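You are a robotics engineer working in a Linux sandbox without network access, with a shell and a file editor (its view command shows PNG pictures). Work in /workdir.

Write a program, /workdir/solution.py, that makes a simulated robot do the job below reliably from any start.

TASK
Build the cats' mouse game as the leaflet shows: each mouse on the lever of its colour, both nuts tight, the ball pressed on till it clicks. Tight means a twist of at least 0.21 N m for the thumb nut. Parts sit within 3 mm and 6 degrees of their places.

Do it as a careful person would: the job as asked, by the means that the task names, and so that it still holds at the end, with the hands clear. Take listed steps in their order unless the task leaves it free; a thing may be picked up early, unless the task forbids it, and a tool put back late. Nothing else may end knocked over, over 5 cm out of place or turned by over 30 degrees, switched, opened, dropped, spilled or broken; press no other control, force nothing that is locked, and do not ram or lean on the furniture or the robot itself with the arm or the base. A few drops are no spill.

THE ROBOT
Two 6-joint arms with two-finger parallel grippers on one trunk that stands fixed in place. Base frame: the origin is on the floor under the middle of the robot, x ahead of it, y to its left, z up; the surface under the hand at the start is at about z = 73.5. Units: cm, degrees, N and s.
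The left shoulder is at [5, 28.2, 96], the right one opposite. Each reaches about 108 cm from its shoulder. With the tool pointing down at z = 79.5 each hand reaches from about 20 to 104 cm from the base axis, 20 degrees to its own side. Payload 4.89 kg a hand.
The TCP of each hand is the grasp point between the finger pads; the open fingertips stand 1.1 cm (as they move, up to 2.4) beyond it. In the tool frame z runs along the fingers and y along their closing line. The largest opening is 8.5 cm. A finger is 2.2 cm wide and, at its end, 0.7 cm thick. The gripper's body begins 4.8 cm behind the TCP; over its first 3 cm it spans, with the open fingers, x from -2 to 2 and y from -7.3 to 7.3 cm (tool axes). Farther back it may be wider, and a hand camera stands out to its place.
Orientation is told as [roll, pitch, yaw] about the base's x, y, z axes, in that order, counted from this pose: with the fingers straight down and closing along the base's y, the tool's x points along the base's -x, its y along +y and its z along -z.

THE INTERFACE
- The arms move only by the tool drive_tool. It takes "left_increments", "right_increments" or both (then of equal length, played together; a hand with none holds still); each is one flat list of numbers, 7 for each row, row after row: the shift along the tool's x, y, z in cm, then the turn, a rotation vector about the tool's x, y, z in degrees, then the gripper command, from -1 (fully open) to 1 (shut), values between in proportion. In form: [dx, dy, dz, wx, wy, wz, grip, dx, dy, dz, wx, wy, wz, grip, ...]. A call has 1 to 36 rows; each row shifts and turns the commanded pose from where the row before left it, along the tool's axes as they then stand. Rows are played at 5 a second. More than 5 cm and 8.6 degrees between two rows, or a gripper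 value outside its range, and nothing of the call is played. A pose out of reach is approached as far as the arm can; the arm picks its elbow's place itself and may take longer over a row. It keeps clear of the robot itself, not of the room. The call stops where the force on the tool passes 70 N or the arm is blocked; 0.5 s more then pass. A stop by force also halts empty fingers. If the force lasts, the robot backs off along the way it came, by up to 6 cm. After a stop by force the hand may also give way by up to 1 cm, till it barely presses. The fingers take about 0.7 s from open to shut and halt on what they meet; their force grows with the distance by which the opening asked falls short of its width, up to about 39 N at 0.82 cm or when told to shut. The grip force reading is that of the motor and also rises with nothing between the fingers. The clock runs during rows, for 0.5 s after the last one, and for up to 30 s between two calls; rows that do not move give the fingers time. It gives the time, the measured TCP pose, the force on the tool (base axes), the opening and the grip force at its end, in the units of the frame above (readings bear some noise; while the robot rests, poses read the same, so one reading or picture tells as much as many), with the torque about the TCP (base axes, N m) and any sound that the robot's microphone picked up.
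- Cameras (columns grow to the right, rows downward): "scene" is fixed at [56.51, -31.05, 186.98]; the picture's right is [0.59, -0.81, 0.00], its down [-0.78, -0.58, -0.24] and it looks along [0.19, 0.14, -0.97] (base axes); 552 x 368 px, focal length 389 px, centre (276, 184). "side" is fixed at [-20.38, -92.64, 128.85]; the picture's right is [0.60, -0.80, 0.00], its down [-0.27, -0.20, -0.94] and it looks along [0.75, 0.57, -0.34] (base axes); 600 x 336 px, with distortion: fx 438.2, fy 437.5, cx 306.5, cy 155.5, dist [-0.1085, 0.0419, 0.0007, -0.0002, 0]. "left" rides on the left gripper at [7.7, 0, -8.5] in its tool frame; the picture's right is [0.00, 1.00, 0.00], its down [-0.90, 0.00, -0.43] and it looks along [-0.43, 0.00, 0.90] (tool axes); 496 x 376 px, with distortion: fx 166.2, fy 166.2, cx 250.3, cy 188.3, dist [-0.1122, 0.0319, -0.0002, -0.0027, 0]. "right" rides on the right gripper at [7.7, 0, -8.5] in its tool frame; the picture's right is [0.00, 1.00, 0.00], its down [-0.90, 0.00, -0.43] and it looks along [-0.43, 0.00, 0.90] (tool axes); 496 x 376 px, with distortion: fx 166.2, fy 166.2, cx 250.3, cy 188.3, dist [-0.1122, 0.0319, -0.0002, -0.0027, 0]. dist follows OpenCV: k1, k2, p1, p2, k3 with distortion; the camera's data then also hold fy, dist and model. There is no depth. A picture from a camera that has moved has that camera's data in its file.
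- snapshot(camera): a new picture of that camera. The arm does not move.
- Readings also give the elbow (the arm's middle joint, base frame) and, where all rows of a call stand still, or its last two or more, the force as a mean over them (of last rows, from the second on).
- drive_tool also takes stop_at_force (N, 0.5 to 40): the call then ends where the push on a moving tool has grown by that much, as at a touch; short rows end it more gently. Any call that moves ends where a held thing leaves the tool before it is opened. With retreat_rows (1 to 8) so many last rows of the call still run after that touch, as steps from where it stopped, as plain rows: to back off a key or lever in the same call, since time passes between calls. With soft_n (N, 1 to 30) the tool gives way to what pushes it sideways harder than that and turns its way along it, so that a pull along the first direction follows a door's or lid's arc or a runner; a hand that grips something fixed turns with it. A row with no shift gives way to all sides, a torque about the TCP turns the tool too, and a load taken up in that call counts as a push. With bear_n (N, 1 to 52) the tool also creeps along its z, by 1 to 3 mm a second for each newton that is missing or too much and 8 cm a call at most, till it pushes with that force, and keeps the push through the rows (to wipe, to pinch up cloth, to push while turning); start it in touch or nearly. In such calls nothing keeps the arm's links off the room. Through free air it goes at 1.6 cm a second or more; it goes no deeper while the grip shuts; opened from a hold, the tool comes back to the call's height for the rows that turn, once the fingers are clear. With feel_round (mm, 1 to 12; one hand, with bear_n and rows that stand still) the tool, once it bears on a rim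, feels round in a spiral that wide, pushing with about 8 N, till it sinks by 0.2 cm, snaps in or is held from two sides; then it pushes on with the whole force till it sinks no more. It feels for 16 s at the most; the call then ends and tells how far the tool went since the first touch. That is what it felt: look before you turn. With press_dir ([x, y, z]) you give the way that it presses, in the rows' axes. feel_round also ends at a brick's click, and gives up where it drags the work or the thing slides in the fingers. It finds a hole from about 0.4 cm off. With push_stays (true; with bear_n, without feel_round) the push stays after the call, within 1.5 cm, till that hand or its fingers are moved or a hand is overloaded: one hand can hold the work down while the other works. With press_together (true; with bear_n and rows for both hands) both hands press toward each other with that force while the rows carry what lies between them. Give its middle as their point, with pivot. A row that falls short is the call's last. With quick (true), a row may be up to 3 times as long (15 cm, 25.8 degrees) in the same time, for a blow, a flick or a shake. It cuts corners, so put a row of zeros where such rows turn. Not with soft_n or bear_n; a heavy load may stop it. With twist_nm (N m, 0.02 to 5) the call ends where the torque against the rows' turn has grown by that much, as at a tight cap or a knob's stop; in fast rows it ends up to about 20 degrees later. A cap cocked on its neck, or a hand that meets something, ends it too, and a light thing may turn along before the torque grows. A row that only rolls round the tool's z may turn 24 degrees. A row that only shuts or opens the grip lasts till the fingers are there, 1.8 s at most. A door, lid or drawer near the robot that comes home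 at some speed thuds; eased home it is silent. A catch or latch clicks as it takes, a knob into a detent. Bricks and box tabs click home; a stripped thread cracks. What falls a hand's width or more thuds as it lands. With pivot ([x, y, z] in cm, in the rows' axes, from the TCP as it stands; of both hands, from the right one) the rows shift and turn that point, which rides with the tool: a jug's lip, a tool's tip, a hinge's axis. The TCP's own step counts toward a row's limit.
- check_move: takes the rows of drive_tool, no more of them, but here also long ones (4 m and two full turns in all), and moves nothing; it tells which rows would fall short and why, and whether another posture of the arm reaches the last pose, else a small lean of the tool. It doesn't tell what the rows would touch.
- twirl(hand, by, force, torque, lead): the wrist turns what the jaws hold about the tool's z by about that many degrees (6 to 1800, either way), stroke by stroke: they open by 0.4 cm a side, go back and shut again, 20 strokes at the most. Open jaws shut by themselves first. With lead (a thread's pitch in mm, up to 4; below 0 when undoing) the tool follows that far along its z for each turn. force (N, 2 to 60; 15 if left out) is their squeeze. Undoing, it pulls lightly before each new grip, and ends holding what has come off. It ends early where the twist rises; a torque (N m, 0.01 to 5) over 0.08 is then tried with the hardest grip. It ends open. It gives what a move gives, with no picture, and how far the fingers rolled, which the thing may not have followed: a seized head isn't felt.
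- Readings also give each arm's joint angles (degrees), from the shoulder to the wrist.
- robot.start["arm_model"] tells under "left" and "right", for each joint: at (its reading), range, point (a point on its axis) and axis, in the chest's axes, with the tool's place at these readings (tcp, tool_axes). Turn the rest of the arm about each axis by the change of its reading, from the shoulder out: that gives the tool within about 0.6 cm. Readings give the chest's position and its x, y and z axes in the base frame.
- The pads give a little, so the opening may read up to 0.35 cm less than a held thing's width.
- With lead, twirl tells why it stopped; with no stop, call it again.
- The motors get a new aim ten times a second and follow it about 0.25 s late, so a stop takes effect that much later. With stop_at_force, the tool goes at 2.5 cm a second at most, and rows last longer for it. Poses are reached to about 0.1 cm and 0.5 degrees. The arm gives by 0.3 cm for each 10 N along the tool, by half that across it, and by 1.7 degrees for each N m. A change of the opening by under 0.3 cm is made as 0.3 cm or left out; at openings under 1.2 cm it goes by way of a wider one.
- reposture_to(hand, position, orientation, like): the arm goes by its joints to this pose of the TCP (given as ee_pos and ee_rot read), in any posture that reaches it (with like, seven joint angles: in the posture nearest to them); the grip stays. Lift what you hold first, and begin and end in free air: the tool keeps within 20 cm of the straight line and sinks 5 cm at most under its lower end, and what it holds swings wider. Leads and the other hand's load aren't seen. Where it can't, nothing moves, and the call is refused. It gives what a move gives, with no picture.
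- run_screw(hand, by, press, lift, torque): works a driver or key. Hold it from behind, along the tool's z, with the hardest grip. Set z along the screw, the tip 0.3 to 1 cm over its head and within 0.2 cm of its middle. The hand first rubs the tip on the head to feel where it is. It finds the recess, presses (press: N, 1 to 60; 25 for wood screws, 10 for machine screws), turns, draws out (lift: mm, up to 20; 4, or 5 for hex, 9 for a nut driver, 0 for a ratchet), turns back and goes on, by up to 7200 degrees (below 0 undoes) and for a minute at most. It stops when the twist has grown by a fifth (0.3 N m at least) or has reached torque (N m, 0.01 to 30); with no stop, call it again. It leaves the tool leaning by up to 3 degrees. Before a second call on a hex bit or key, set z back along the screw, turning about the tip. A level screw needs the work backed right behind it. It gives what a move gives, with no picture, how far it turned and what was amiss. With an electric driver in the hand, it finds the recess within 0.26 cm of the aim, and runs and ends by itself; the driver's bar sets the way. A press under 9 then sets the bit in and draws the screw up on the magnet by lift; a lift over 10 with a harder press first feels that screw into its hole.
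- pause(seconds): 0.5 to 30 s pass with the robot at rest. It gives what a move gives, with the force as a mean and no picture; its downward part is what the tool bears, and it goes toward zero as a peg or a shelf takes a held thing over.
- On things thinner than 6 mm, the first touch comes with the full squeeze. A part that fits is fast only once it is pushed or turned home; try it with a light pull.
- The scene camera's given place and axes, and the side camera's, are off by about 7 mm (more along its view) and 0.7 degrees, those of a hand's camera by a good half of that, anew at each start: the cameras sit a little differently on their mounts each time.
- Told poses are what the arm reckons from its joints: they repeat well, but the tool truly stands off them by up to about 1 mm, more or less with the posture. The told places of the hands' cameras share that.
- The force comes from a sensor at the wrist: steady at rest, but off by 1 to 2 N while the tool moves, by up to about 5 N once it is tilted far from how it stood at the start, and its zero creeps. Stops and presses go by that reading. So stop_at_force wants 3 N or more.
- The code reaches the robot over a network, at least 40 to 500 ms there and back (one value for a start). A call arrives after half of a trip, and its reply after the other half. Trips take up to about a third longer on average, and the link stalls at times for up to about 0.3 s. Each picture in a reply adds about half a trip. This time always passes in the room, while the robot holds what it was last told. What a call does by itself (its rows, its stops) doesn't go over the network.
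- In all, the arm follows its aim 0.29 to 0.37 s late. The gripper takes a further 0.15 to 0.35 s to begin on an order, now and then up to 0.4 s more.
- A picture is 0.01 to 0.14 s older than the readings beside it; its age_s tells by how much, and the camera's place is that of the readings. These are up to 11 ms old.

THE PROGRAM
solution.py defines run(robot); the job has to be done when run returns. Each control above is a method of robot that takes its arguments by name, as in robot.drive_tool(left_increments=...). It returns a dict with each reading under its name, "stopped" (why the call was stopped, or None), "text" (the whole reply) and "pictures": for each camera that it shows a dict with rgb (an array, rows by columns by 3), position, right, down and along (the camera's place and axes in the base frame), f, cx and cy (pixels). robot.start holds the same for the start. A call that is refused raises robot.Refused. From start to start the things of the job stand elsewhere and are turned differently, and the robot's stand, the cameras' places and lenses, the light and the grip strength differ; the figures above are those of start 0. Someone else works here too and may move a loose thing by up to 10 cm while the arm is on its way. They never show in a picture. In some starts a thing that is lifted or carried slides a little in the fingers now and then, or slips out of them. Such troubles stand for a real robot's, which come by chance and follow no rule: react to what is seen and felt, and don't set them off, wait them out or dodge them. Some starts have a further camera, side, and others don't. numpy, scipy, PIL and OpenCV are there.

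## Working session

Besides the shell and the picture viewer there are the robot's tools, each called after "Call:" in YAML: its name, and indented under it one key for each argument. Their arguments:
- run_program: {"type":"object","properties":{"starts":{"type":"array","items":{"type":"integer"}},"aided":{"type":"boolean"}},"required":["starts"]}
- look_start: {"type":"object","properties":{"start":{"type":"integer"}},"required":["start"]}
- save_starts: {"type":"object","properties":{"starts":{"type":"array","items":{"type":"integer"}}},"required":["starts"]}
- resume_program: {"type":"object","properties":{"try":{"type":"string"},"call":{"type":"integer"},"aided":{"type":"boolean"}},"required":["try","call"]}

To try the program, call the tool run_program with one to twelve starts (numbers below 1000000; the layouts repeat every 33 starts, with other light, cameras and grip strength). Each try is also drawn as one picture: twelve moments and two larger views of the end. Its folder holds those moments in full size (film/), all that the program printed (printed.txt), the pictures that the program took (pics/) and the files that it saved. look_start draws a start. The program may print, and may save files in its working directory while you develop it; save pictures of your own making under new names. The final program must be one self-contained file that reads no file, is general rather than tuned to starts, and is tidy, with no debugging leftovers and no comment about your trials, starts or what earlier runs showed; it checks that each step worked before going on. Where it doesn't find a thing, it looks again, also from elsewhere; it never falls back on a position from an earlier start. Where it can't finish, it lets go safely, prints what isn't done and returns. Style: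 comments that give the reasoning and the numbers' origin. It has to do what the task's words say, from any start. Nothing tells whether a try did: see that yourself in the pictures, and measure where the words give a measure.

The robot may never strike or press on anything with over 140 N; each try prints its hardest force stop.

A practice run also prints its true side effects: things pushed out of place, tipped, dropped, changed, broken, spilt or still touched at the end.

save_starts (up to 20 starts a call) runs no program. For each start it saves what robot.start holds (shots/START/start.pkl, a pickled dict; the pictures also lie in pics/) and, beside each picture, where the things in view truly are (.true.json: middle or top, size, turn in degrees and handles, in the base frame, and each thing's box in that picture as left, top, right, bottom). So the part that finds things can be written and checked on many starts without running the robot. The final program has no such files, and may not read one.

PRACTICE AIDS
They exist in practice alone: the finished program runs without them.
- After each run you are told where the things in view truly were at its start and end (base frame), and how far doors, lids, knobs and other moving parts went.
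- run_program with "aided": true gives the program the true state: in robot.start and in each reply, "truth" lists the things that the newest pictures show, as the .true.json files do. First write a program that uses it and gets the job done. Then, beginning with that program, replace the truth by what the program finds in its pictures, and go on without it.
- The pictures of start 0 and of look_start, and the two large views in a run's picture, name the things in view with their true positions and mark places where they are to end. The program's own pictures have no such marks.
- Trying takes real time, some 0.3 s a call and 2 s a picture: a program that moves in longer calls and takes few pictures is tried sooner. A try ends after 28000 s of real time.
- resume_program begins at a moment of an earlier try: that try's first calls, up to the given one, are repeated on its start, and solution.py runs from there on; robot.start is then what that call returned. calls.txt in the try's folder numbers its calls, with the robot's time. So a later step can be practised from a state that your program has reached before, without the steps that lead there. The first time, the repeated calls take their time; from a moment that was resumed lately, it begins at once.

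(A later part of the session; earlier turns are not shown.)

```bash
cd /workdir && ls && wc -c src/* && cat build.sh exp.sh && cat ed.py
```

```text
__pycache__
all6.sh
b1.py
b2.py
b3.py
b4.py
b5.py
b6.py
b7.py
b8.py
ba.py
build.sh
core.py
data.py
dims.py
ed.py
exp
exp.sh
geo.py
h1.py
kin.py
leaf.py
lg.py
lu.py
m1.py
m2.py
m3.py
m4.py
mini.py
o1.py
o2.py
ortho.py
p1.py
p2.py
pics
rt.py
runs
s1.py
s10.py
s11.py
s12.py
s13.py
s2.py
s3.py
s4.py
s5.py
s6.py
s7.py
s8.py
s9.py
sheet.py
shots
solution.py
src
start0
things.py
tmp
up.py
  7312 src/10_geometry.py
 10952 src/20_parts.py
 13483 src/30_vision.py
  8330 src/40_find.py
 15902 src/45_scene.py
  5526 src/50_arm.py
 18226 src/60_plan.py
  1046 src/65_steps.py
 21305 src/70_hands.py
 18250 src/80_build.py
  4644 src/99_debug.py
124976 total
#!/bin/bash
cd /workdir; cat src/*.py > core.py
#!/bin/bash
# exp.sh file : solution.py = core + experiment
cd /workdir && ./build.sh && cat core.py $1 > solution.py && python3 -m py_compile solution.py && wc -l solution.py
def sub(f,*pairs):
    f='/workdir/src/'+f; s=open(f).read()
    for a,b in pairs:
        assert s.count(a)>=1,(f,a); s=s.replace(a,b)
    open(f,'w').write(s)
def cut(f,start,end,new):
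    f='/workdir/src/'+f; s=open(f).read(); i=s.index(start); j=s.index(end,i+1) if end else len(s)
    open(f,'w').write(s[:i]+new+s[j:])
```

```bash
cd /workdir && sed -n 1,330p src/80_build.py
```

```text
# ----------------------------------------------------------------------------------------------
# Building.
# ----------------------------------------------------------------------------------------------

HOVER = 0.7  # how far over its peg or slot a part is lined up
FIRM = 10  # N; more than feeling round bears with, so that never starts on a part that is sinking
PITCH = 1.25  # mm, as usual on a stud of 8 mm
TIGHT = 0.3  # N m: the task's 0.21, and room for the error of the wrist's reading


class Builder(Hands):
    def stretch_for(self, T):
        """How straight an arm has to be to come straight down on the studs and on the wall's slot,
        as far as they are still bare, with the base at pose T."""
        far = [pose((*step.at[:2], 11), DOWN) for step in STEPS[len(self.scene.built):]
               if step.sort in ("wall", "nut")]
        return max((min(arm.posture(T @ tool)[0] for arm in self.arms) for tool in far), default=0)

    def look_at_base(self):
        base, views = self.scene.base, []
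        for _ in range(2):
            point = apply(base.T, (0, 2, 3))
            views.append(self.look_at(self.nearest(point), point, views, 24, base))
        if not self.scene.find_base_near(views):
            self.scene.find_again(self.survey())
            raise Setback("the base was not where it had been")
        return views

    def fetch_base(self):
        """Where the base is too far off, clears the way and draws it nearer, by a bearing or by
        what sits on its pegs. It comes a good cm nearer than needed, as it creeps under the work."""
        scene, base = self.scene, self.scene.base
        if self.stretch_for(base.T) < (0.989 if scene.built else 0.982) and abs(heading(base.T)) < 10:
            return
        goal = pose((*base.T[:2, 3], BOARD))
        while self.stretch_for(goal) > 0.974:
            goal = shifted(goal, -0.25 * X)
        lane = Body(Shape().box((-12, 10 + base.T[0, 3] - goal[0, 3]), (-19.5, 19.5), (-1, 3)), goal)
        for part in scene.bodies(base, *scene.built)[::-1]:
            if depth_in(apply(part.T, part.shape.cloud), lane).max() > 0:
                self.put_aside(part, (lane,))
        views, start = self.look_at_base(), base.T
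        handle = [base, *(part for part in scene.built if part.sort in ("keeper", "lid"))][-1]
        holds = Holds(self.arms, handle.kind, [handle.T], Ground(scene, handle))
        move = plan_move(holds, holds)
        if not move:
            raise Setback("the base is out of reach")
        self.take(handle, move, views)
        grip = inv(start) @ move.start @ move.grip
        move.arm.go(goal @ grip, step=0.8, stop_at_force=25)
        log("   drag", handle.name, move.arm.reply["stopped"], move.arm.read("ft_force"))  # DBG
        reached = move.arm.tool @ inv(grip)
        self.release(move.arm, move.wide)
        scene.move_base(reached)
        self.look_at_base()
        if self.stretch_for(base.T) > 0.989:
            raise Setback("the base did not come along")

    def see_with_game(self, views, *trials):
        """Fits the game and the trials to the same pictures, so that the arm's errors drop out."""
        scene = self.scene
        game = scene.fit_game(scene.base.T, (0.3, 0.3, 0.08, 0.2, 0.2, 1), views, (4, 2, 1, 0.6), trials)
        if game.support < 0.45:
            raise Setback("the base is not where it was")
        scene.move_base(game.T)
        return game

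    def line_up(self, arm, step, spin):
        """Brings the part just over its seat, first seen from a little higher. Returns the tool
        pose at which it will be home."""
        scene, part, views = self.scene, self.held, []
        seat = scene.base.T @ pose(step.at) @ spin
        first = arm.within_reach(shifted(seat @ inv(part.T), (step.entry + HOVER + 1.5) * Z))
        if step.sort in ("nut", "ball"):  # these must hit best, so the peg is seen from two sides
            aside = -70 if angles_of(first)[2] > -35 else 70
            self.travel(arm, arm.within_reach(turned(first, aside * Z, seat[:3, 3])))
            views.append(arm.look())
        self.travel(arm, first)
        # A mouse's peg is on a lever, and that has some play.
        levers = [p for p in scene.parts if step.sort == "mouse" and p.name == f"{step.colour} lever"]
        for _ in range(5):
            view, before = arm.look(), part.T
            held = self.in_hand(view)
            views = [*views, view] if part.T is before else [view]
            pegs = [Body(p.shape, p.T, (0.2, 0.2, 0.1, 0.5, 0.5, 1.5), part=p) for p in levers]
            base = self.see_with_game(views, held, *pegs)
            seat = base.T @ pose(step.at) @ spin
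            for peg in pegs:
                seat[:2, 3] = apply(peg.T, (6.2, 0, 2))[:2]
            home, up = seat @ inv(held.T), (step.entry + HOVER) * base.T[:3, 2]
            log("   line up", (home[:3, 3] + up - view.true_tool[:3, 3]), rotvec(home[:3, :3] @ view.true_tool[:3, :3].T), "held", (held.T - part.T)[:3, 3], rotvec(held.T[:3, :3] @ part.T[:3, :3].T), "base", round(base.T[2, 3] - BOARD, 2), rotvec(base.T[:3, :3]), "sup", np.array([b.support for b in (base, held, *pegs)]))  # DBG
            if apart(held.T, inv(self.move.grip))[0] > 0.3 or apart(held.T, inv(self.move.grip))[1] > 3:
                if (Ground(scene).room(arm, home, self.move.release) < -0.1 or arm.posture(home)[0] > STRETCH
                        or step.sort == "nut" and angle(home[:3, 2], -Z) > 3):
                    raise Setback(f"the {part.name} has slid too far in the fingers")
            ends = apply(held.T, part.shape.cloud)
            miss = np.abs(apply(shifted(home, up), ends) - apply(view.true_tool, ends)).max((0)) / (1, 1, 3)
            arm.go(shifted(home, up) @ inv(view.true_tool) @ arm.aim, step=1)
            self.check_hold(arm)
            if miss.max() < 0.25:
                break
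        part.T = held.T
        return shifted(arm.aim, -up)

    def lower(self, arm, home):
        """Lowers the part till it touches. Where that is too soon, a firmer push gets it over a
        chamfer or past a rub; if it stays, it bears on a rim, and the hand feels round."""
        down = unit(home[:3, 3] - arm.aim[:3, 3])

        def left():
            return (home[:3, 3] - arm.tool[:3, 3]) @ down

        for _ in range(3):
            for force, pace in (TOUCH, 0.4), (FIRM, 0.2):
                arm.go(shifted(arm.aim, (left() + 0.4) * down), step=pace, stop_at_force=force)
                self.check_hold(arm)
                log("   lower", force, arm.tool[:3, 3] - home[:3, 3], "F", arm.read("ft_force"), "M", arm.read("moment"), bool(arm.reply["stopped"]), *extra(arm.reply)[1:])  # DBG
                if left() < 0.35:
                    return
            arm.play([arm.aim] * 2, bear_n=8, feel_round=3, press_dir=list(down @ arm.aim[:3, :3]))
            self.check_hold(arm)
            log("   feel", arm.tool[:3, 3] - home[:3, 3], "F", arm.read("ft_force"), [x[:90] for x in extra(arm.reply)])  # DBG
            if left() < 0.35:
                return
        raise Setback(f"the {self.held.name} does not go in")

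    def start_thread(self, arm, home):
        """Sets the nut on its stud and turns it with a light push. The thread takes it from up to
        0.15 off; then it sinks from about 1.25 over its seat to 0.75. Else a spot beside is tried."""
        for offset in (0 * X, *0.17 * ring(6)):
            arm.go(shifted(home, offset + 1.6 * Z), shifted(home, offset + 1.5 * Z))
            arm.go(shifted(home, offset + 0.3 * Z), step=0.2, stop_at_force=TOUCH)
            touch = arm.tool[2, 3] - home[2, 3]
            arm.go(turned(arm.aim, -150 * Z, arm.aim[:3, 3]), bear_n=5)
            self.check_hold(arm)
            log("   thread", offset, round(touch, 2), arm.tool[:3, 3] - home[:3, 3])  # DBG
            height = arm.tool[2, 3] - home[2, 3]
            if height < 0.2:  # no thread would let it sink so far
                break
            if height < max(0.98, touch - 0.3):
                return
            arm.go(shifted(arm.aim, 0.6 * Z))
        raise Setback("a nut does not take its thread")

    def tighten(self, arm, home):
        """Twirls the nut down, some six turns, till the twist is reached with it on the lid."""
        nut, grip = self.held, self.held.T
        self.release(arm, self.width + 0.8, 0)
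        for _ in range(5):
            arm.go(pose(arm.aim[:3, 3], home[:3, :3]))
            seen = Body(nut.shape, pose(nut.T[:3, 3]), (0.2, 0.2, 0.3, 2, 2, 2), part=nut)
            base = self.see_with_game([arm.look()], seen)
            log("   nut", (inv(base.T) @ seen.T)[:3, 3], round(seen.support, 2), (seen.T - arm.tool @ grip)[:3, 3])  # DBG
            if seen.support < 0.55:
                break
            arm.go(shifted(arm.aim, (seen.T - arm.tool)[:3, 3] * (1, 1, 0)))
            arm.note(self.robot.twirl(hand=arm.name, by=1800, lead=PITCH, torque=TIGHT), arm.aim)
            log("   twirl", arm.tool[:3, 3] - home[:3, 3], angles_of(arm.tool), extra(arm.reply))  # DBG
            nut.T, stopped = arm.tool @ grip, arm.reply["stopped"] or ""
            arm.grip(self.width + 0.8)
            if "torque" in stopped:
                if arm.tool[2, 3] - home[2, 3] < 0.35:
                    arm.go(pose(arm.aim[:3, 3], home[:3, :3]))
                    return
                # Tight too soon, so it sits askew: back off and let the thread take anew.
                arm.go(pose(arm.aim[:3, 3], turn(Z, -150) @ home[:3, :3]))
                arm.note(self.robot.twirl(hand=arm.name, by=-300, lead=-PITCH), arm.aim)
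                arm.grip(self.width + 0.8)
        arm.go(shifted(arm.aim, RISE * Z), step=1.5)
        raise Setback("a nut did not get tight")

    def slip_on(self, arm, home):
        """Lowers the ball over its pin. The grip is too light to feel by, but where the pin misses,
        the ball tips or slides up in the fingers, and the camera sees that."""
        ball, before, arm.clicked = self.held, self.held.T, False
        arm.go(shifted(home, 0.2 * unit((arm.aim - home)[:3, 3])), step=0.15)
        self.in_hand(arm.look())
        slid, tipped = apart(before, ball.T)
        log("   slip on", slid, tipped, arm.tool[:3, 3] - home[:3, 3], arm.read("ft_force"))  # DBG
        if slid > 0.45 or tipped > 7:
            arm.go(shifted(arm.aim, 2 * Z), step=0.5)
            raise Setback("the ball missed its pin")

    def press_on(self, arm, seat):
        """Presses on the ball's top with the shut fingertips, ever harder till it clicks."""
        arm.grip(0)
        top = pose(seat[:3, 3] + (2 + finger_reach(0)) * Z, turn(Z, angles_of(arm.aim)[2]) @ DOWN)
        arm.go(shifted(top, 1.6 * Z), step=1.5)
        touched = arm.go(shifted(top, -0.9 * Z), step=0.25, stop_at_force=TOUCH)
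        for force in (10, 18, 26, 34, 42, 50, 52) if touched else ():  # push fits take 5 to 45 N
            arm.play([arm.aim] * 5, bear_n=force)
            log("   press", force, arm.tool[:3, 3] - top[:3, 3], arm.read("ft_force"), arm.reply.get("heard"))  # DBG
            if arm.clicked or arm.tool[2, 3] < top[2, 3] - 1:
                break
        arm.go(shifted(top, 3 * Z), step=1)
        arm.grip(OPEN)
        if not arm.clicked:
            raise Setback("the ball did not click")

    def prepare(self, part, step):
        """Returns the move that takes the part to its seat. Where none does so from where it is,
        as it leans, lies or is too far off, it is first stood on a better spot."""
        scene = self.scene
        for _ in range(5):
            views, take = self.holds_on(part)
            ground = Ground(scene, part)
            put = Holds(self.arms, part.kind, [scene.base.T @ pose(step.at)], ground,
                        step.entry + HOVER, 3 if step.sort == "nut" else 56)
            move = plan_move(take, put) if part.flat and part.lean < 5 else None
            log("plan", part.name, part.centre, f"merit {part.merit:.2f} lean {part.lean:.0f} flat {part.flat}", move and round(move.cost, 1))  # DBG
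            if move:
                return move, views
            move = plan_rest(scene, ground, part, take, put)
            if not move:
                raise Setback(f"there is no way to bring the {part.name} to its place")
            self.shift(part, move, views)
        raise Setback(f"the {part.name} does not come to stand upright")

    def fell_in(self, part, step):
        """Whether a part that slipped out right over its seat has fallen into it."""
        scene, seat = self.scene, self.scene.base.T @ pose(step.at)
        point = apply(seat, part.kind.middle)
        if (part.name != f"{step.colour} {step.sort}" or part.sort in ("mouse", "nut", "ball")
                or part.T is None or np.linalg.norm((part.centre - point)[:2]) > 2):
            return False
        arm, part.T = self.nearest(point), seat
        view = self.look_at(arm, point, but=part)
        merit = scene.judge(part, seat, [view], (0.2, 0.2, 0.1, 1, 1, 1))[1]
        log("fell in?", part.name, merit)  # DBG
        if merit > 0.5:
            with suppress(Setback):
                self.check_seat(arm, part, pose(step.at))
        return part in scene.built

    def build_next(self):
        scene = self.scene
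        mark("step", self, step=STEPS[len(scene.built)])  # DBG
        for part in scene.parts:
            if part.astray:
                if not self.fell_in(part, STEPS[len(scene.built)]):
                    self.inspect(part)
                    if scene.over_base(part.centre, 1):
                        self.put_aside(part)
                part.astray = False
        self.fetch_base()
        step = STEPS[len(scene.built)]
        loose = [p for p in scene.parts
                 if p.name == f"{step.colour} {step.sort}" and p not in scene.built]
        part = min(loose, key=lambda p: 999 if p.T is None else
                   np.linalg.norm(p.centre - apply(scene.base.T, step.at)) + 2 * p.lean)
        move, views = self.prepare(part, step)
        self.take(part, move, views)
        arm, spin = move.arm, inv(scene.base.T @ pose(step.at)) @ move.goal
        if step.sort == "nut":  # from this turn of the hand, the strokes keep its camera off the post
            spin = pose(rot=turn(Z, -angles_of(move.goal @ move.grip)[2])) @ spin
        mark("hover", self, step=step, arm=arm.name, spin=spin)  # DBG
        self.seat(arm, part, step, spin)

    def seat(self, arm, part, step, spin):
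        home, place = self.line_up(arm, step, spin), pose(step.at) @ spin
        if step.sort == "nut":
            self.start_thread(arm, home)
            self.tighten(arm, home)
            arm.go(arm.within_reach(shifted(arm.aim, RISE * Z)), step=1.5)
        elif step.sort == "ball":
            self.slip_on(arm, home)
            self.release(arm, self.move.release)
            self.press_on(arm, self.scene.base.T @ place)
        else:
            self.lower(arm, home)
            # The light base goes along with the part where the hand has pushed it aside.
            aside = (arm.tool - home)[:3, 3] * (1, 1, 0)
            self.scene.move_base(shifted(self.scene.base.T, 0.7 * aside))
            self.release(arm, self.move.release, max(RISE, step.entry + HOVER))
        self.check_seat(arm, part, place)

    def check_seat(self, arm, part, place):
        """Sees whether the part has stayed in its place; in doubt, also from two other sides."""
        scene, views = self.scene, [arm.look()]
        for allowed in 0.3, 0.42:
            body = Body(part.shape, scene.base.T @ place, (0.2, 0.2, 0.1, 1, 1, 1), part=part)
            base = self.see_with_game(views, body)
            seen, cloud = inv(base.T) @ body.T, part.shape.cloud
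            off = np.linalg.norm(apply(seen, cloud) - apply(place, cloud), axis=1).max()
            log("   seated", (seen - place)[:3, 3], rotvec(seen[:3, :3] @ place[:3, :3].T), f"off {off:.2f} sup {body.support:.2f} {base.support:.2f} base", base.T[:3, 3], rotvec(base.T[:3, :3]))  # DBG
            if body.support > 0.5 and off < allowed:
                part.on_base = place if part.sort in SNUG else seen
                scene.built.append(part)
                scene.move_base(base.T)
                return
            while len(views) < 3:
                views.append(self.look_at(arm, part.centre, views, but=part))
        raise Setback(f"the {part.name} does not sit in its place")

    def persist(self, action):
        """Does the action; after a setback the hand is emptied and the base is seen anew."""
        for arm in self.arms:
            arm.shunned = []
        for self.attempt in range(12):
            try:
                if self.held:
                    self.put_back()
                self.move = None
                if self.attempt and self.scene.base.T is not None:
                    self.look_at_base()
                return action()
            except (Setback, self.robot.Refused) as setback:
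                print(f"Setback: {setback}.")
                log("SETBACK", setback)  # DBG
                if self.last and self.last not in (self.scene.base, *self.scene.built):
                    self.last.upset()
                self.last = None
                if self.move:
                    self.move.arm.shunned += [T @ self.move.grip for T in (self.move.start, self.move.goal)]
        raise Setback("there were too many setbacks")

    def finish(self):
        """Puts down what is still held, and takes both hands away from the game."""
        for action in (self.put_back,) * bool(self.held) + tuple(
                partial(self.park, arm) for arm in self.arms):
            with suppress(Setback, self.robot.Refused):
                action()


def run(robot):
    builder = Builder(robot)
    built = builder.scene.built
    try:
```

```bash
cd /workdir && sed -n 330,400p src/80_build.py; cat src/60_plan.py
```

```text
    try:
        builder.persist(builder.first_look)
        mark("surveyed", builder)  # DBG
        while len(built) < len(STEPS):
            builder.persist(builder.build_next)
        print("The game is built.")
    except Setback as setback:
        print(f"Stopped, as {setback}. Not built in:",
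              ", ".join(f"{step.colour} {step.sort}" for step in STEPS[len(built):]))
    builder.finish()
# ----------------------------------------------------------------------------------------------
# Planning: which hand takes a part how, so that it can also put it where it is to go.
# ----------------------------------------------------------------------------------------------

RISE = 5.0  # this far over its hold on a loose part the hand is clear of it


def surface(corners, step):
    """Points about a step apart all over a convex solid."""
    points = [corners]
    for a, b, c in corners[ConvexHull(corners).simplices]:
        n = int(max(np.linalg.norm(v) for v in (a - b, b - c, c - a)) / step * 1.5) + 1
        points.append([(i * a + j * b + (n - i - j) * c) / n
                       for i in range(n + 1) for j in range(n + 1 - i)])
    points = np.vstack(points)
    kept = np.unique(np.round(points / step), axis=0, return_index=True)[1]
    return np.r_[corners, points[kept]]


@lru_cache(maxsize=None)
def hand_points(opening):
    """Points on the fingers, and on the rest of the hand."""
    solids = gripper(opening).corners + HAND_BACK.corners
    return (np.vstack([surface(c, 0.35) for c in solids[:2]]),
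            np.vstack([surface(c, 1.0) for c in solids[2:]]))


class Ground:
    """The height of everything, seen from above. A hand that is clear of it can go straight up."""

    CELL, LOW, HIGH = 0.2, np.array((36, -96)), np.array((128, 92))

    def __init__(self, scene, *but, extra=()):
        self.grid = np.moveaxis(np.mgrid[self.LOW[0]:self.HIGH[0]:self.CELL,
                                         self.LOW[1]:self.HIGH[1]:self.CELL, 0:1], 0, -1)[:, :, 0]
        # The leaflet, the tallest thing at the back, is 27 high.
        self.top = np.where(scene.at_back(self.grid), TABLE + 28, scene.floor(self.grid))
        self.scene, self.top, self.widened = scene, self.top.astype(np.float32), {}
        for body in (*scene.bodies(*but), *extra):
            if not body.held:
                self.add(body)

    def cells(self, points):
        cells = np.round((points[..., :2] - self.LOW) / self.CELL).astype(int)
        return tuple(np.moveaxis(np.clip(cells, 0, np.array(self.top.shape) - 1), -1, 0))

    def add(self, body):
        for (planes, _, _), corners in zip(body.shape.solids, body.shape.corners):
            i, j = self.cells(apply(body.T, corners))
            window = np.s_[i.min():i.max() + 1, j.min():j.max() + 1]
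            normals = planes[:, :3] @ body.T[:3, :3].T
            room = 0.05 - planes[:, 3] - (self.grid[window] - body.T[:3, 3]) @ normals.T
            limit = room / (normals[:, 2] + 1e-9)
            rising = normals[:, 2] + 1e-9 > 0
            top, bottom = limit[..., rising].min(-1), limit[..., ~rising].max(-1)
            self.top[window] = np.maximum(self.top[window], np.where(top > bottom, top - 0.05, 0))

    def highest(self, points, within):
        if within not in self.widened:
            size = 2 * round(abs(within) / self.CELL) + 1
            form = cv2.getStructuringElement(cv2.MORPH_ELLIPSE if size < 12 else cv2.MORPH_RECT,
                                             (size, size))
            self.widened[within] = (cv2.dilate if within > 0 else cv2.erode)(self.top, form)
        return self.widened[within][self.cells(points)]

    def gap(self, points, within):
        """How far the points can sink before they meet what lies within that distance of them."""
        return np.min(points[:, 2] - self.highest(points, within))

    def lack(self, points):
        """How much higher the points have to be to travel. A loose part may be anywhere by now,
        and none is over 5.6 high."""
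        return max(1 - self.gap(points, 2.4), BOARD + 6.6 - points[:, 2].min())

    def room(self, arm, tool, opening, wary=0.0):
        """How far the hand can sink, keeping 0.1 cm under the fingers and 0.6 under the rest."""
        fingers, rest = hand_points(round(opening, 1))
        rest, links = apply(tool, rest), np.array(arm.posture(tool)[2])
        if self.scene.past_side(np.r_[rest, links + 5 * Y]) > 0:  # the links are 5 in radius
            return -99
        return min(self.gap(apply(tool, fingers), 0.2 + wary) - 0.1,
                   self.gap(rest, 0.8 + wary) - 0.6, self.gap(links, 5) - 5.5)


@lru_cache(maxsize=None)
def grips_of(kind):
    """Tool poses in the part's frame, with the widths there and a cost for a hold that is
    shallow, far from the middle or from underneath."""
    tools, widths, costs = [], [], []
    for point, closing, width in kind.grips:
        for side, tilt, depth, aside in product((closing, -closing), range(-180, 180, 5),
                                                kind.depths, kind.sides):
            along = turn(side, tilt) @ (X if closing[2] else -Z)
            R = np.array([np.cross(side, along), side, along]).T
            tools.append(pose(point - R @ (aside, 0, finger_reach(width) - depth), R))
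            widths.append(width)
            costs.append(0.8 * (max(kind.depths) - depth) / np.ptp(kind.depths) + (along[2] > 0.51)
                         + 0.4 * np.linalg.norm(np.subtract(point, kind.grips[0][0])) + 3 * abs(aside))
    return np.array(tools), np.array(widths), np.array(costs)


def depth_in_hand(points, tool, opening):
    return max(depth_in(points, Body(shape, tool)).max() for shape in (gripper(opening), HAND_BACK))


@lru_cache(maxsize=None)
def fits(kind, g):
    """Whether in grip g nothing but the pads touches the part."""
    tools, widths, _ = grips_of(kind)
    return depth_in_hand(kind.shape.cloud, tools[g], widths[g] + 0.2) < 0.1


class Holds:
    """The ways in which the hands can hold a part at one of some poses, and rise from there.

    Fingers close level, or nearly so, with room to spare. If need be, `daring` also allows holds
    that close on a slope or come very near other things.
    """

    def __init__(self, arms, kind, poses, ground, rise=RISE, steepest=56, daring=False):
        self.arms, self.kind, self.ground, self.checked = arms, kind, ground, {}
        self.grips, self.widths, _ = grips_of(kind)
        # How much wider than the part the hand opens, its added margin, and what that costs.
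        self.openings = [(1.6, 0.4, 0), (1.2, 0, 0.4), (0.6, 0, 1)] + [(0.4, -0.15, 2)] * daring
        self.poses = np.reshape(np.array(poses)[:, None] @ kind.same, (-1, 4, 4))
        self.tools = self.poses[:, None] @ self.grips
        tilt = np.degrees(np.arccos(np.clip(-self.tools[..., 2, 2], -1, 1)))
        yaw = np.degrees(np.arctan2(-self.tools[..., 0, 1], self.tools[..., 1, 1]))
        usable = ((tilt <= steepest) & (abs(yaw) < 170)
                  & (abs(self.tools[..., 2, 1]) < (0.75 if daring else 0.26)))
        tools = self.tools[usable]
        raised = tools + pose(rise * Z) - np.eye(4)
        self.costs = np.full((len(arms), *usable.shape), np.inf)
        for costs, arm in zip(self.costs, arms):
            stretch, roll, _ = arm.posture(tools)
            stretch = np.maximum(stretch, arm.posture(raised)[0])
            cost = (tilt[usable] / 40 + (roll / 150) ** 2 + 25 * np.maximum(stretch - 0.965, 0)
                    + 6 * abs(tools[:, 2, 1]))
            for T in arm.shunned:
                cost += 1.5 * np.exp(-np.sum(((tools - T)[:, :3] / (0.5, 0.5, 0.5, 3)) ** 2, (1, 2)))
            costs[usable] = np.where((stretch < STRETCH) & (abs(roll) < 160), cost, np.inf)
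        self.bounds = self.costs.min(1)

    def hands(self):
        """The arms that have any hold here."""
        return [arm for a, arm in enumerate(self.arms)
                if any(self.best(a, g)[0] < np.inf for g in np.argsort(self.bounds[a]))]

    def best(self, a, g):
        """For arm a and grip g: the cost, the part's pose and the opening to come or go with."""
        if (a, g) not in self.checked:
            best, arm, width = (np.inf, None, None), self.arms[a], self.widths[g]
            for k in np.argsort(self.costs[a, :, g]):
                cost, tool = self.costs[a, k, g], self.tools[k, g]
                if cost >= best[0] or not fits(self.kind, g):
                    break
                if self.ground.room(arm, tool, width, self.openings[-1][1]) < 0:
                    continue
                for spare, wary, penalty in self.openings:
                    if (cost + penalty < best[0]
                            and self.ground.room(arm, tool, width + spare, wary) >= 0):
                        best = cost + penalty, self.poses[k], width + spare
            self.checked[a, g] = best
        return self.checked[a, g]

    def choices(self, a):
        """Those of arm a's holds that differ clearly: grip, cost, the part's pose, opening."""
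        shallow, found = grips_of(self.kind)[2], {}
        for g in np.argsort(self.bounds[a] + shallow):
            rough = tuple(np.round(self.grips[g][:3] / (0.3, 0.3, 0.3, 3)).ravel())
            cost, *rest = (np.inf,) if rough in found else self.best(a, g)
            if cost < np.inf:
                found[rough] = g, cost + shallow[g], *rest
        return list(found.values())


# wide and release are the openings at start and goal; `then` is a move of the other hand, which
# takes the part over at the goal.
Move = namedtuple("Move", "cost arm grip width start wide goal release then", defaults=[None])


def plan_move(take, put):
    """The cheapest move from one Holds to another, or None."""
    shallow = grips_of(take.kind)[2]
    bounds, best = take.bounds + put.bounds + shallow, None
    for a, g in zip(*np.unravel_index(np.argsort(bounds, axis=None), bounds.shape)):
        if bounds[a, g] >= (best.cost if best else np.inf):
            break
        end = put.best(a, g)
        if end[0] < np.inf:
            start = take.best(a, g)
            cost = start[0] + end[0] + shallow[g]
            if cost < (best.cost if best else np.inf):
                best = Move(cost, take.arms[a], take.grips[g], take.widths[g], *start[1:], *end[1:])
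    return best


def free_spots(scene, ground, part, rest):
    """For each spot where the part can rest so: its poses there, and how crowded they are."""
    spots = scene.board.T[:3, 3] + np.mgrid[-20:18:2.0, -64:65:2.0, 0:1].reshape(3, -1).T
    spots[:, 2] = scene.floor(spots)
    poses = np.array([pose(rot=turn(Z, yaw)) @ rest for yaw in part.kind.yaws(rest, 15)])
    crowding = []
    for T in poses:
        points = apply(T, part.shape.cloud[::3]) + spots[:, None]
        free = ((ground.highest(points, 1.6).max(1) < spots[:, 2] + 0.1)
                & (ground.highest(points, -1.0).min(1) > spots[:, 2] - 0.1)
                & (ground.highest(points, -3.0).min(1) > TABLE - 0.1))
        crowded = sum(ground.highest(points, r).max(1) > BOARD + 0.3 for r in (3, 4.5, 6))
        crowding.append(np.where(free, crowded, np.inf))
    return [(pose(spot) @ poses[row == row.min()], row.min())
            for spot, row in zip(spots, np.transpose(crowding)) if row.min() < np.inf]


def best_spots(spots, arm):
    """The poses at the spots, those first that are roomy and well within the arm's reach."""
    def drawback(spot):
        place = spot[0][0, :3, 3]
        return spot[1] + abs(place[1]) / 30 + 25 * max(arm.posture(pose(place, DOWN))[0], 0.9)

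    return [poses for poses, _ in sorted(spots, key=drawback)]


def plan_rest(scene, ground, part, take, onward=None):
    """The best move that stands the part upright on a free spot, if at all possible on one from
    which it can go on to the Holds `onward`. Failing that, it is laid where it can be stood up."""
    upright, *others = (rest for rest, _ in part.rests)
    move = plan_spot(scene, ground, part, upright, take, onward)
    if not move and part.kind.long:
        move = plan_handover(scene, ground, part, take)
    spots = [] if move or part.kind.long else free_spots(scene, ground, part, upright)
    onward = Holds(take.arms, part.kind, np.vstack(
        [best_spots(spots, arm)[0] for arm in take.arms]), ground) if spots else None
    for rest in others:
        move = move or plan_spot(scene, ground, part, rest, take, onward)
    return move


def plan_spot(scene, ground, part, rest, take, onward):
    spots, crews = free_spots(scene, ground, part, rest), [h.hands() for h in (take, onward) if h]
    if not spots or not all(crews):
        return None
    places = np.array([poses[0][:3, 3] for poses, _ in spots])
    aim = np.mean([h.poses[0, :3, 3] for h in (take, onward) if h], axis=0)
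    drawback = (np.linalg.norm(places - aim, axis=1) / 30 + 4 * scene.peril(part, places)
                + [0.8 * crowded for _, crowded in spots])
    # The spots are tried in the order of a rough guess, with the hand straight down on them.
    tools = np.array([pose(place + 3 * Z, DOWN) for place in places])
    guess = drawback + sum(25 * np.maximum(np.min([arm.posture(tools)[0] for arm in crew], 0), 0.96)
                           for crew in crews)
    at, best = partial(Holds, take.arms, part.kind, ground=ground), None
    for count in range(20):
        k = np.argmin(guess)
        guess += 1.5 * (np.linalg.norm(places - places[k], axis=1) < 7)
        here = at(spots[k][0])
        move = plan_move(take, here)
        then = move and onward and plan_move(at([move.goal]), onward)
        if move and onward and not then:  # the part's turn there is then chosen for the way on
            then = plan_move(here, onward)
            suited = then and plan_move(take, at([then.start]))
            move, then = (suited, then) if suited else (move, None)
        if move:
            cost = move.cost + drawback[k] + (2 * then.cost if then else 50 * bool(onward))
            if not best or cost < best.cost:
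                best = move._replace(cost=cost)
        if count > 3 and best and best.cost < 50:
            break
    return best


def plan_handover(scene, ground, part, take):
    """A move that turns a long part over, or up, by passing it from one hand to the other."""
    kind, grips, pairs = part.kind, take.grips, []
    spots = free_spots(scene, ground, part, kind.rests[0][0])
    for a, (giver, taker) in enumerate((take.arms, take.arms[::-1])):
        puts = next(filter(None, (Holds([taker], kind, poses, ground).choices(0)
                                  for poses in best_spots(spots, taker)[:12])), [])
        for (g, cost, *start), (h, more, *end), S in product(take.choices(a), puts, kind.same):
            A, B = grips[g], S @ grips[h]
            spread = angle(A[:3, 2], B[:3, 2])
            if 80 < spread < 130 and np.linalg.norm(apply(A, 2 * Z) - apply(B, 2 * Z)) > 4.5:
                first = Move(cost + more + abs(spread - 90) / 20, giver, A, take.widths[g], *start,
                             None, take.widths[g] + 1.6)
                pairs.append((first, Move(0, taker, grips[h], take.widths[h], S,
                                          take.widths[h] + 2.4, *end)))
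    moves = []
    for first, second in sorted(pairs, key=lambda pair: pair[0].cost)[:400]:
        points = apply(second.start @ second.grip, np.vstack(hand_points(round(second.wide, 1))))
        if len(moves) < 400 and depth_in_hand(points, first.grip, first.release) < -1:
            moves += meetings(scene, ground, kind, first, second)
    return min(moves, key=lambda move: move.cost, default=None)


def meetings(scene, ground, kind, first, second):
    """The two moves joined, at each pose in the air where the hands can meet in a V."""
    A, B = first.grip, second.start @ second.grip
    up, left = -unit(A[:3, 2] + B[:3, 2]), first.arm.side * unit(B[:3, 2] - A[:3, 2])
    for y, pitch, yaw in product(range(-24, 25, 8), (0, -25), (0, -25, 25)):
        R = turn(Z, yaw) @ turn(Y, pitch) @ np.array([np.cross(left, up), left, up])
        T = pose((scene.board.T[0, 3] - 11, y, 0) - R @ (A + B)[:3, 3] / 2, R)
        hands = (first.arm, T @ A, first.release), (second.arm, T @ B, second.wide)
        lift = max(ground.lack(apply(T, kind.shape.cloud)),
                   *(4 - ground.room(*hand, wary=1.6) for hand in hands))
        tools = [(arm, shifted(tool, lift * Z - back * tool[:3, 2]))
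                 for arm, tool, _ in hands for back in (0, 2 * RISE)]
        if all(arm.reaches(tool) and abs(angles_of(tool)[1]) < 70 for arm, tool in tools):
            cost = ((lift - BOARD) / 10 + scene.over_base(T[:3, 3], 2) + (abs(yaw) - pitch) / 200
                    + sum((arm.posture(tool)[1] / 200) ** 2 for arm, tool in tools))
            T = shifted(T, lift * Z)
            yield first._replace(cost=first.cost + cost, goal=T,
                                 then=second._replace(start=T @ second.start))


def plan_nudge(scene, arms, part):
    """How the shut fingertips, pressed on a part, can slide it to where it has more room:
    the arm, the tool's pose at the touch and the shift; or None."""
    ground, full, points = Ground(scene, part), Ground(scene), apply(part.T, part.shape.cloud)

    def hemmed(shift, within):
        return np.clip(ground.highest(points + shift, within) - points[:, 2], 0, 2).mean()

    shifts = []
    for way in ring(16):
        for length in np.arange(1, 13) / 2:
            shift = length * way
            if (hemmed(shift, 0.05) > hemmed(0 * X, 0.05) + 0.02
                    or ground.highest(points + shift, -3.0).min() < TABLE - 0.1):
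                break
            if length in (1.5, 3, 4.5, 6):
                free = Holds(arms, part.kind, [shifted(part.T, shift)], ground).hands()
                shifts.append((sum(hemmed(shift, r) for r in (1.6, 3, 4.5)) + length / 20
                               + 3 * (not free), shift))
    tools = []
    for lean, yaw in product((0 * X, *20 * ring(8), *40 * ring(8)), (0, 45, -45, 90, -90, 135, -135)):
        tool = turned(tool_pose(part.centre + finger_reach(0) * Z, (0, 0, yaw)), lean, part.centre)
        tools.append(shifted(tool, -full.gap(apply(tool, hand_points(0)[0]), 0.05) * Z))
    for (_, shift), tool, arm in product(sorted(shifts, key=lambda entry: entry[0]), tools, arms):
        path = [shifted(tool, share * shift - 0.3 * Z) for share in (0, 1, 0.33, 0.67)]
        if all(arm.reaches(shifted(T, RISE * Z)) and ground.room(arm, T, 0) >= 0 for T in path):
            return arm, tool, shift
    return None
```

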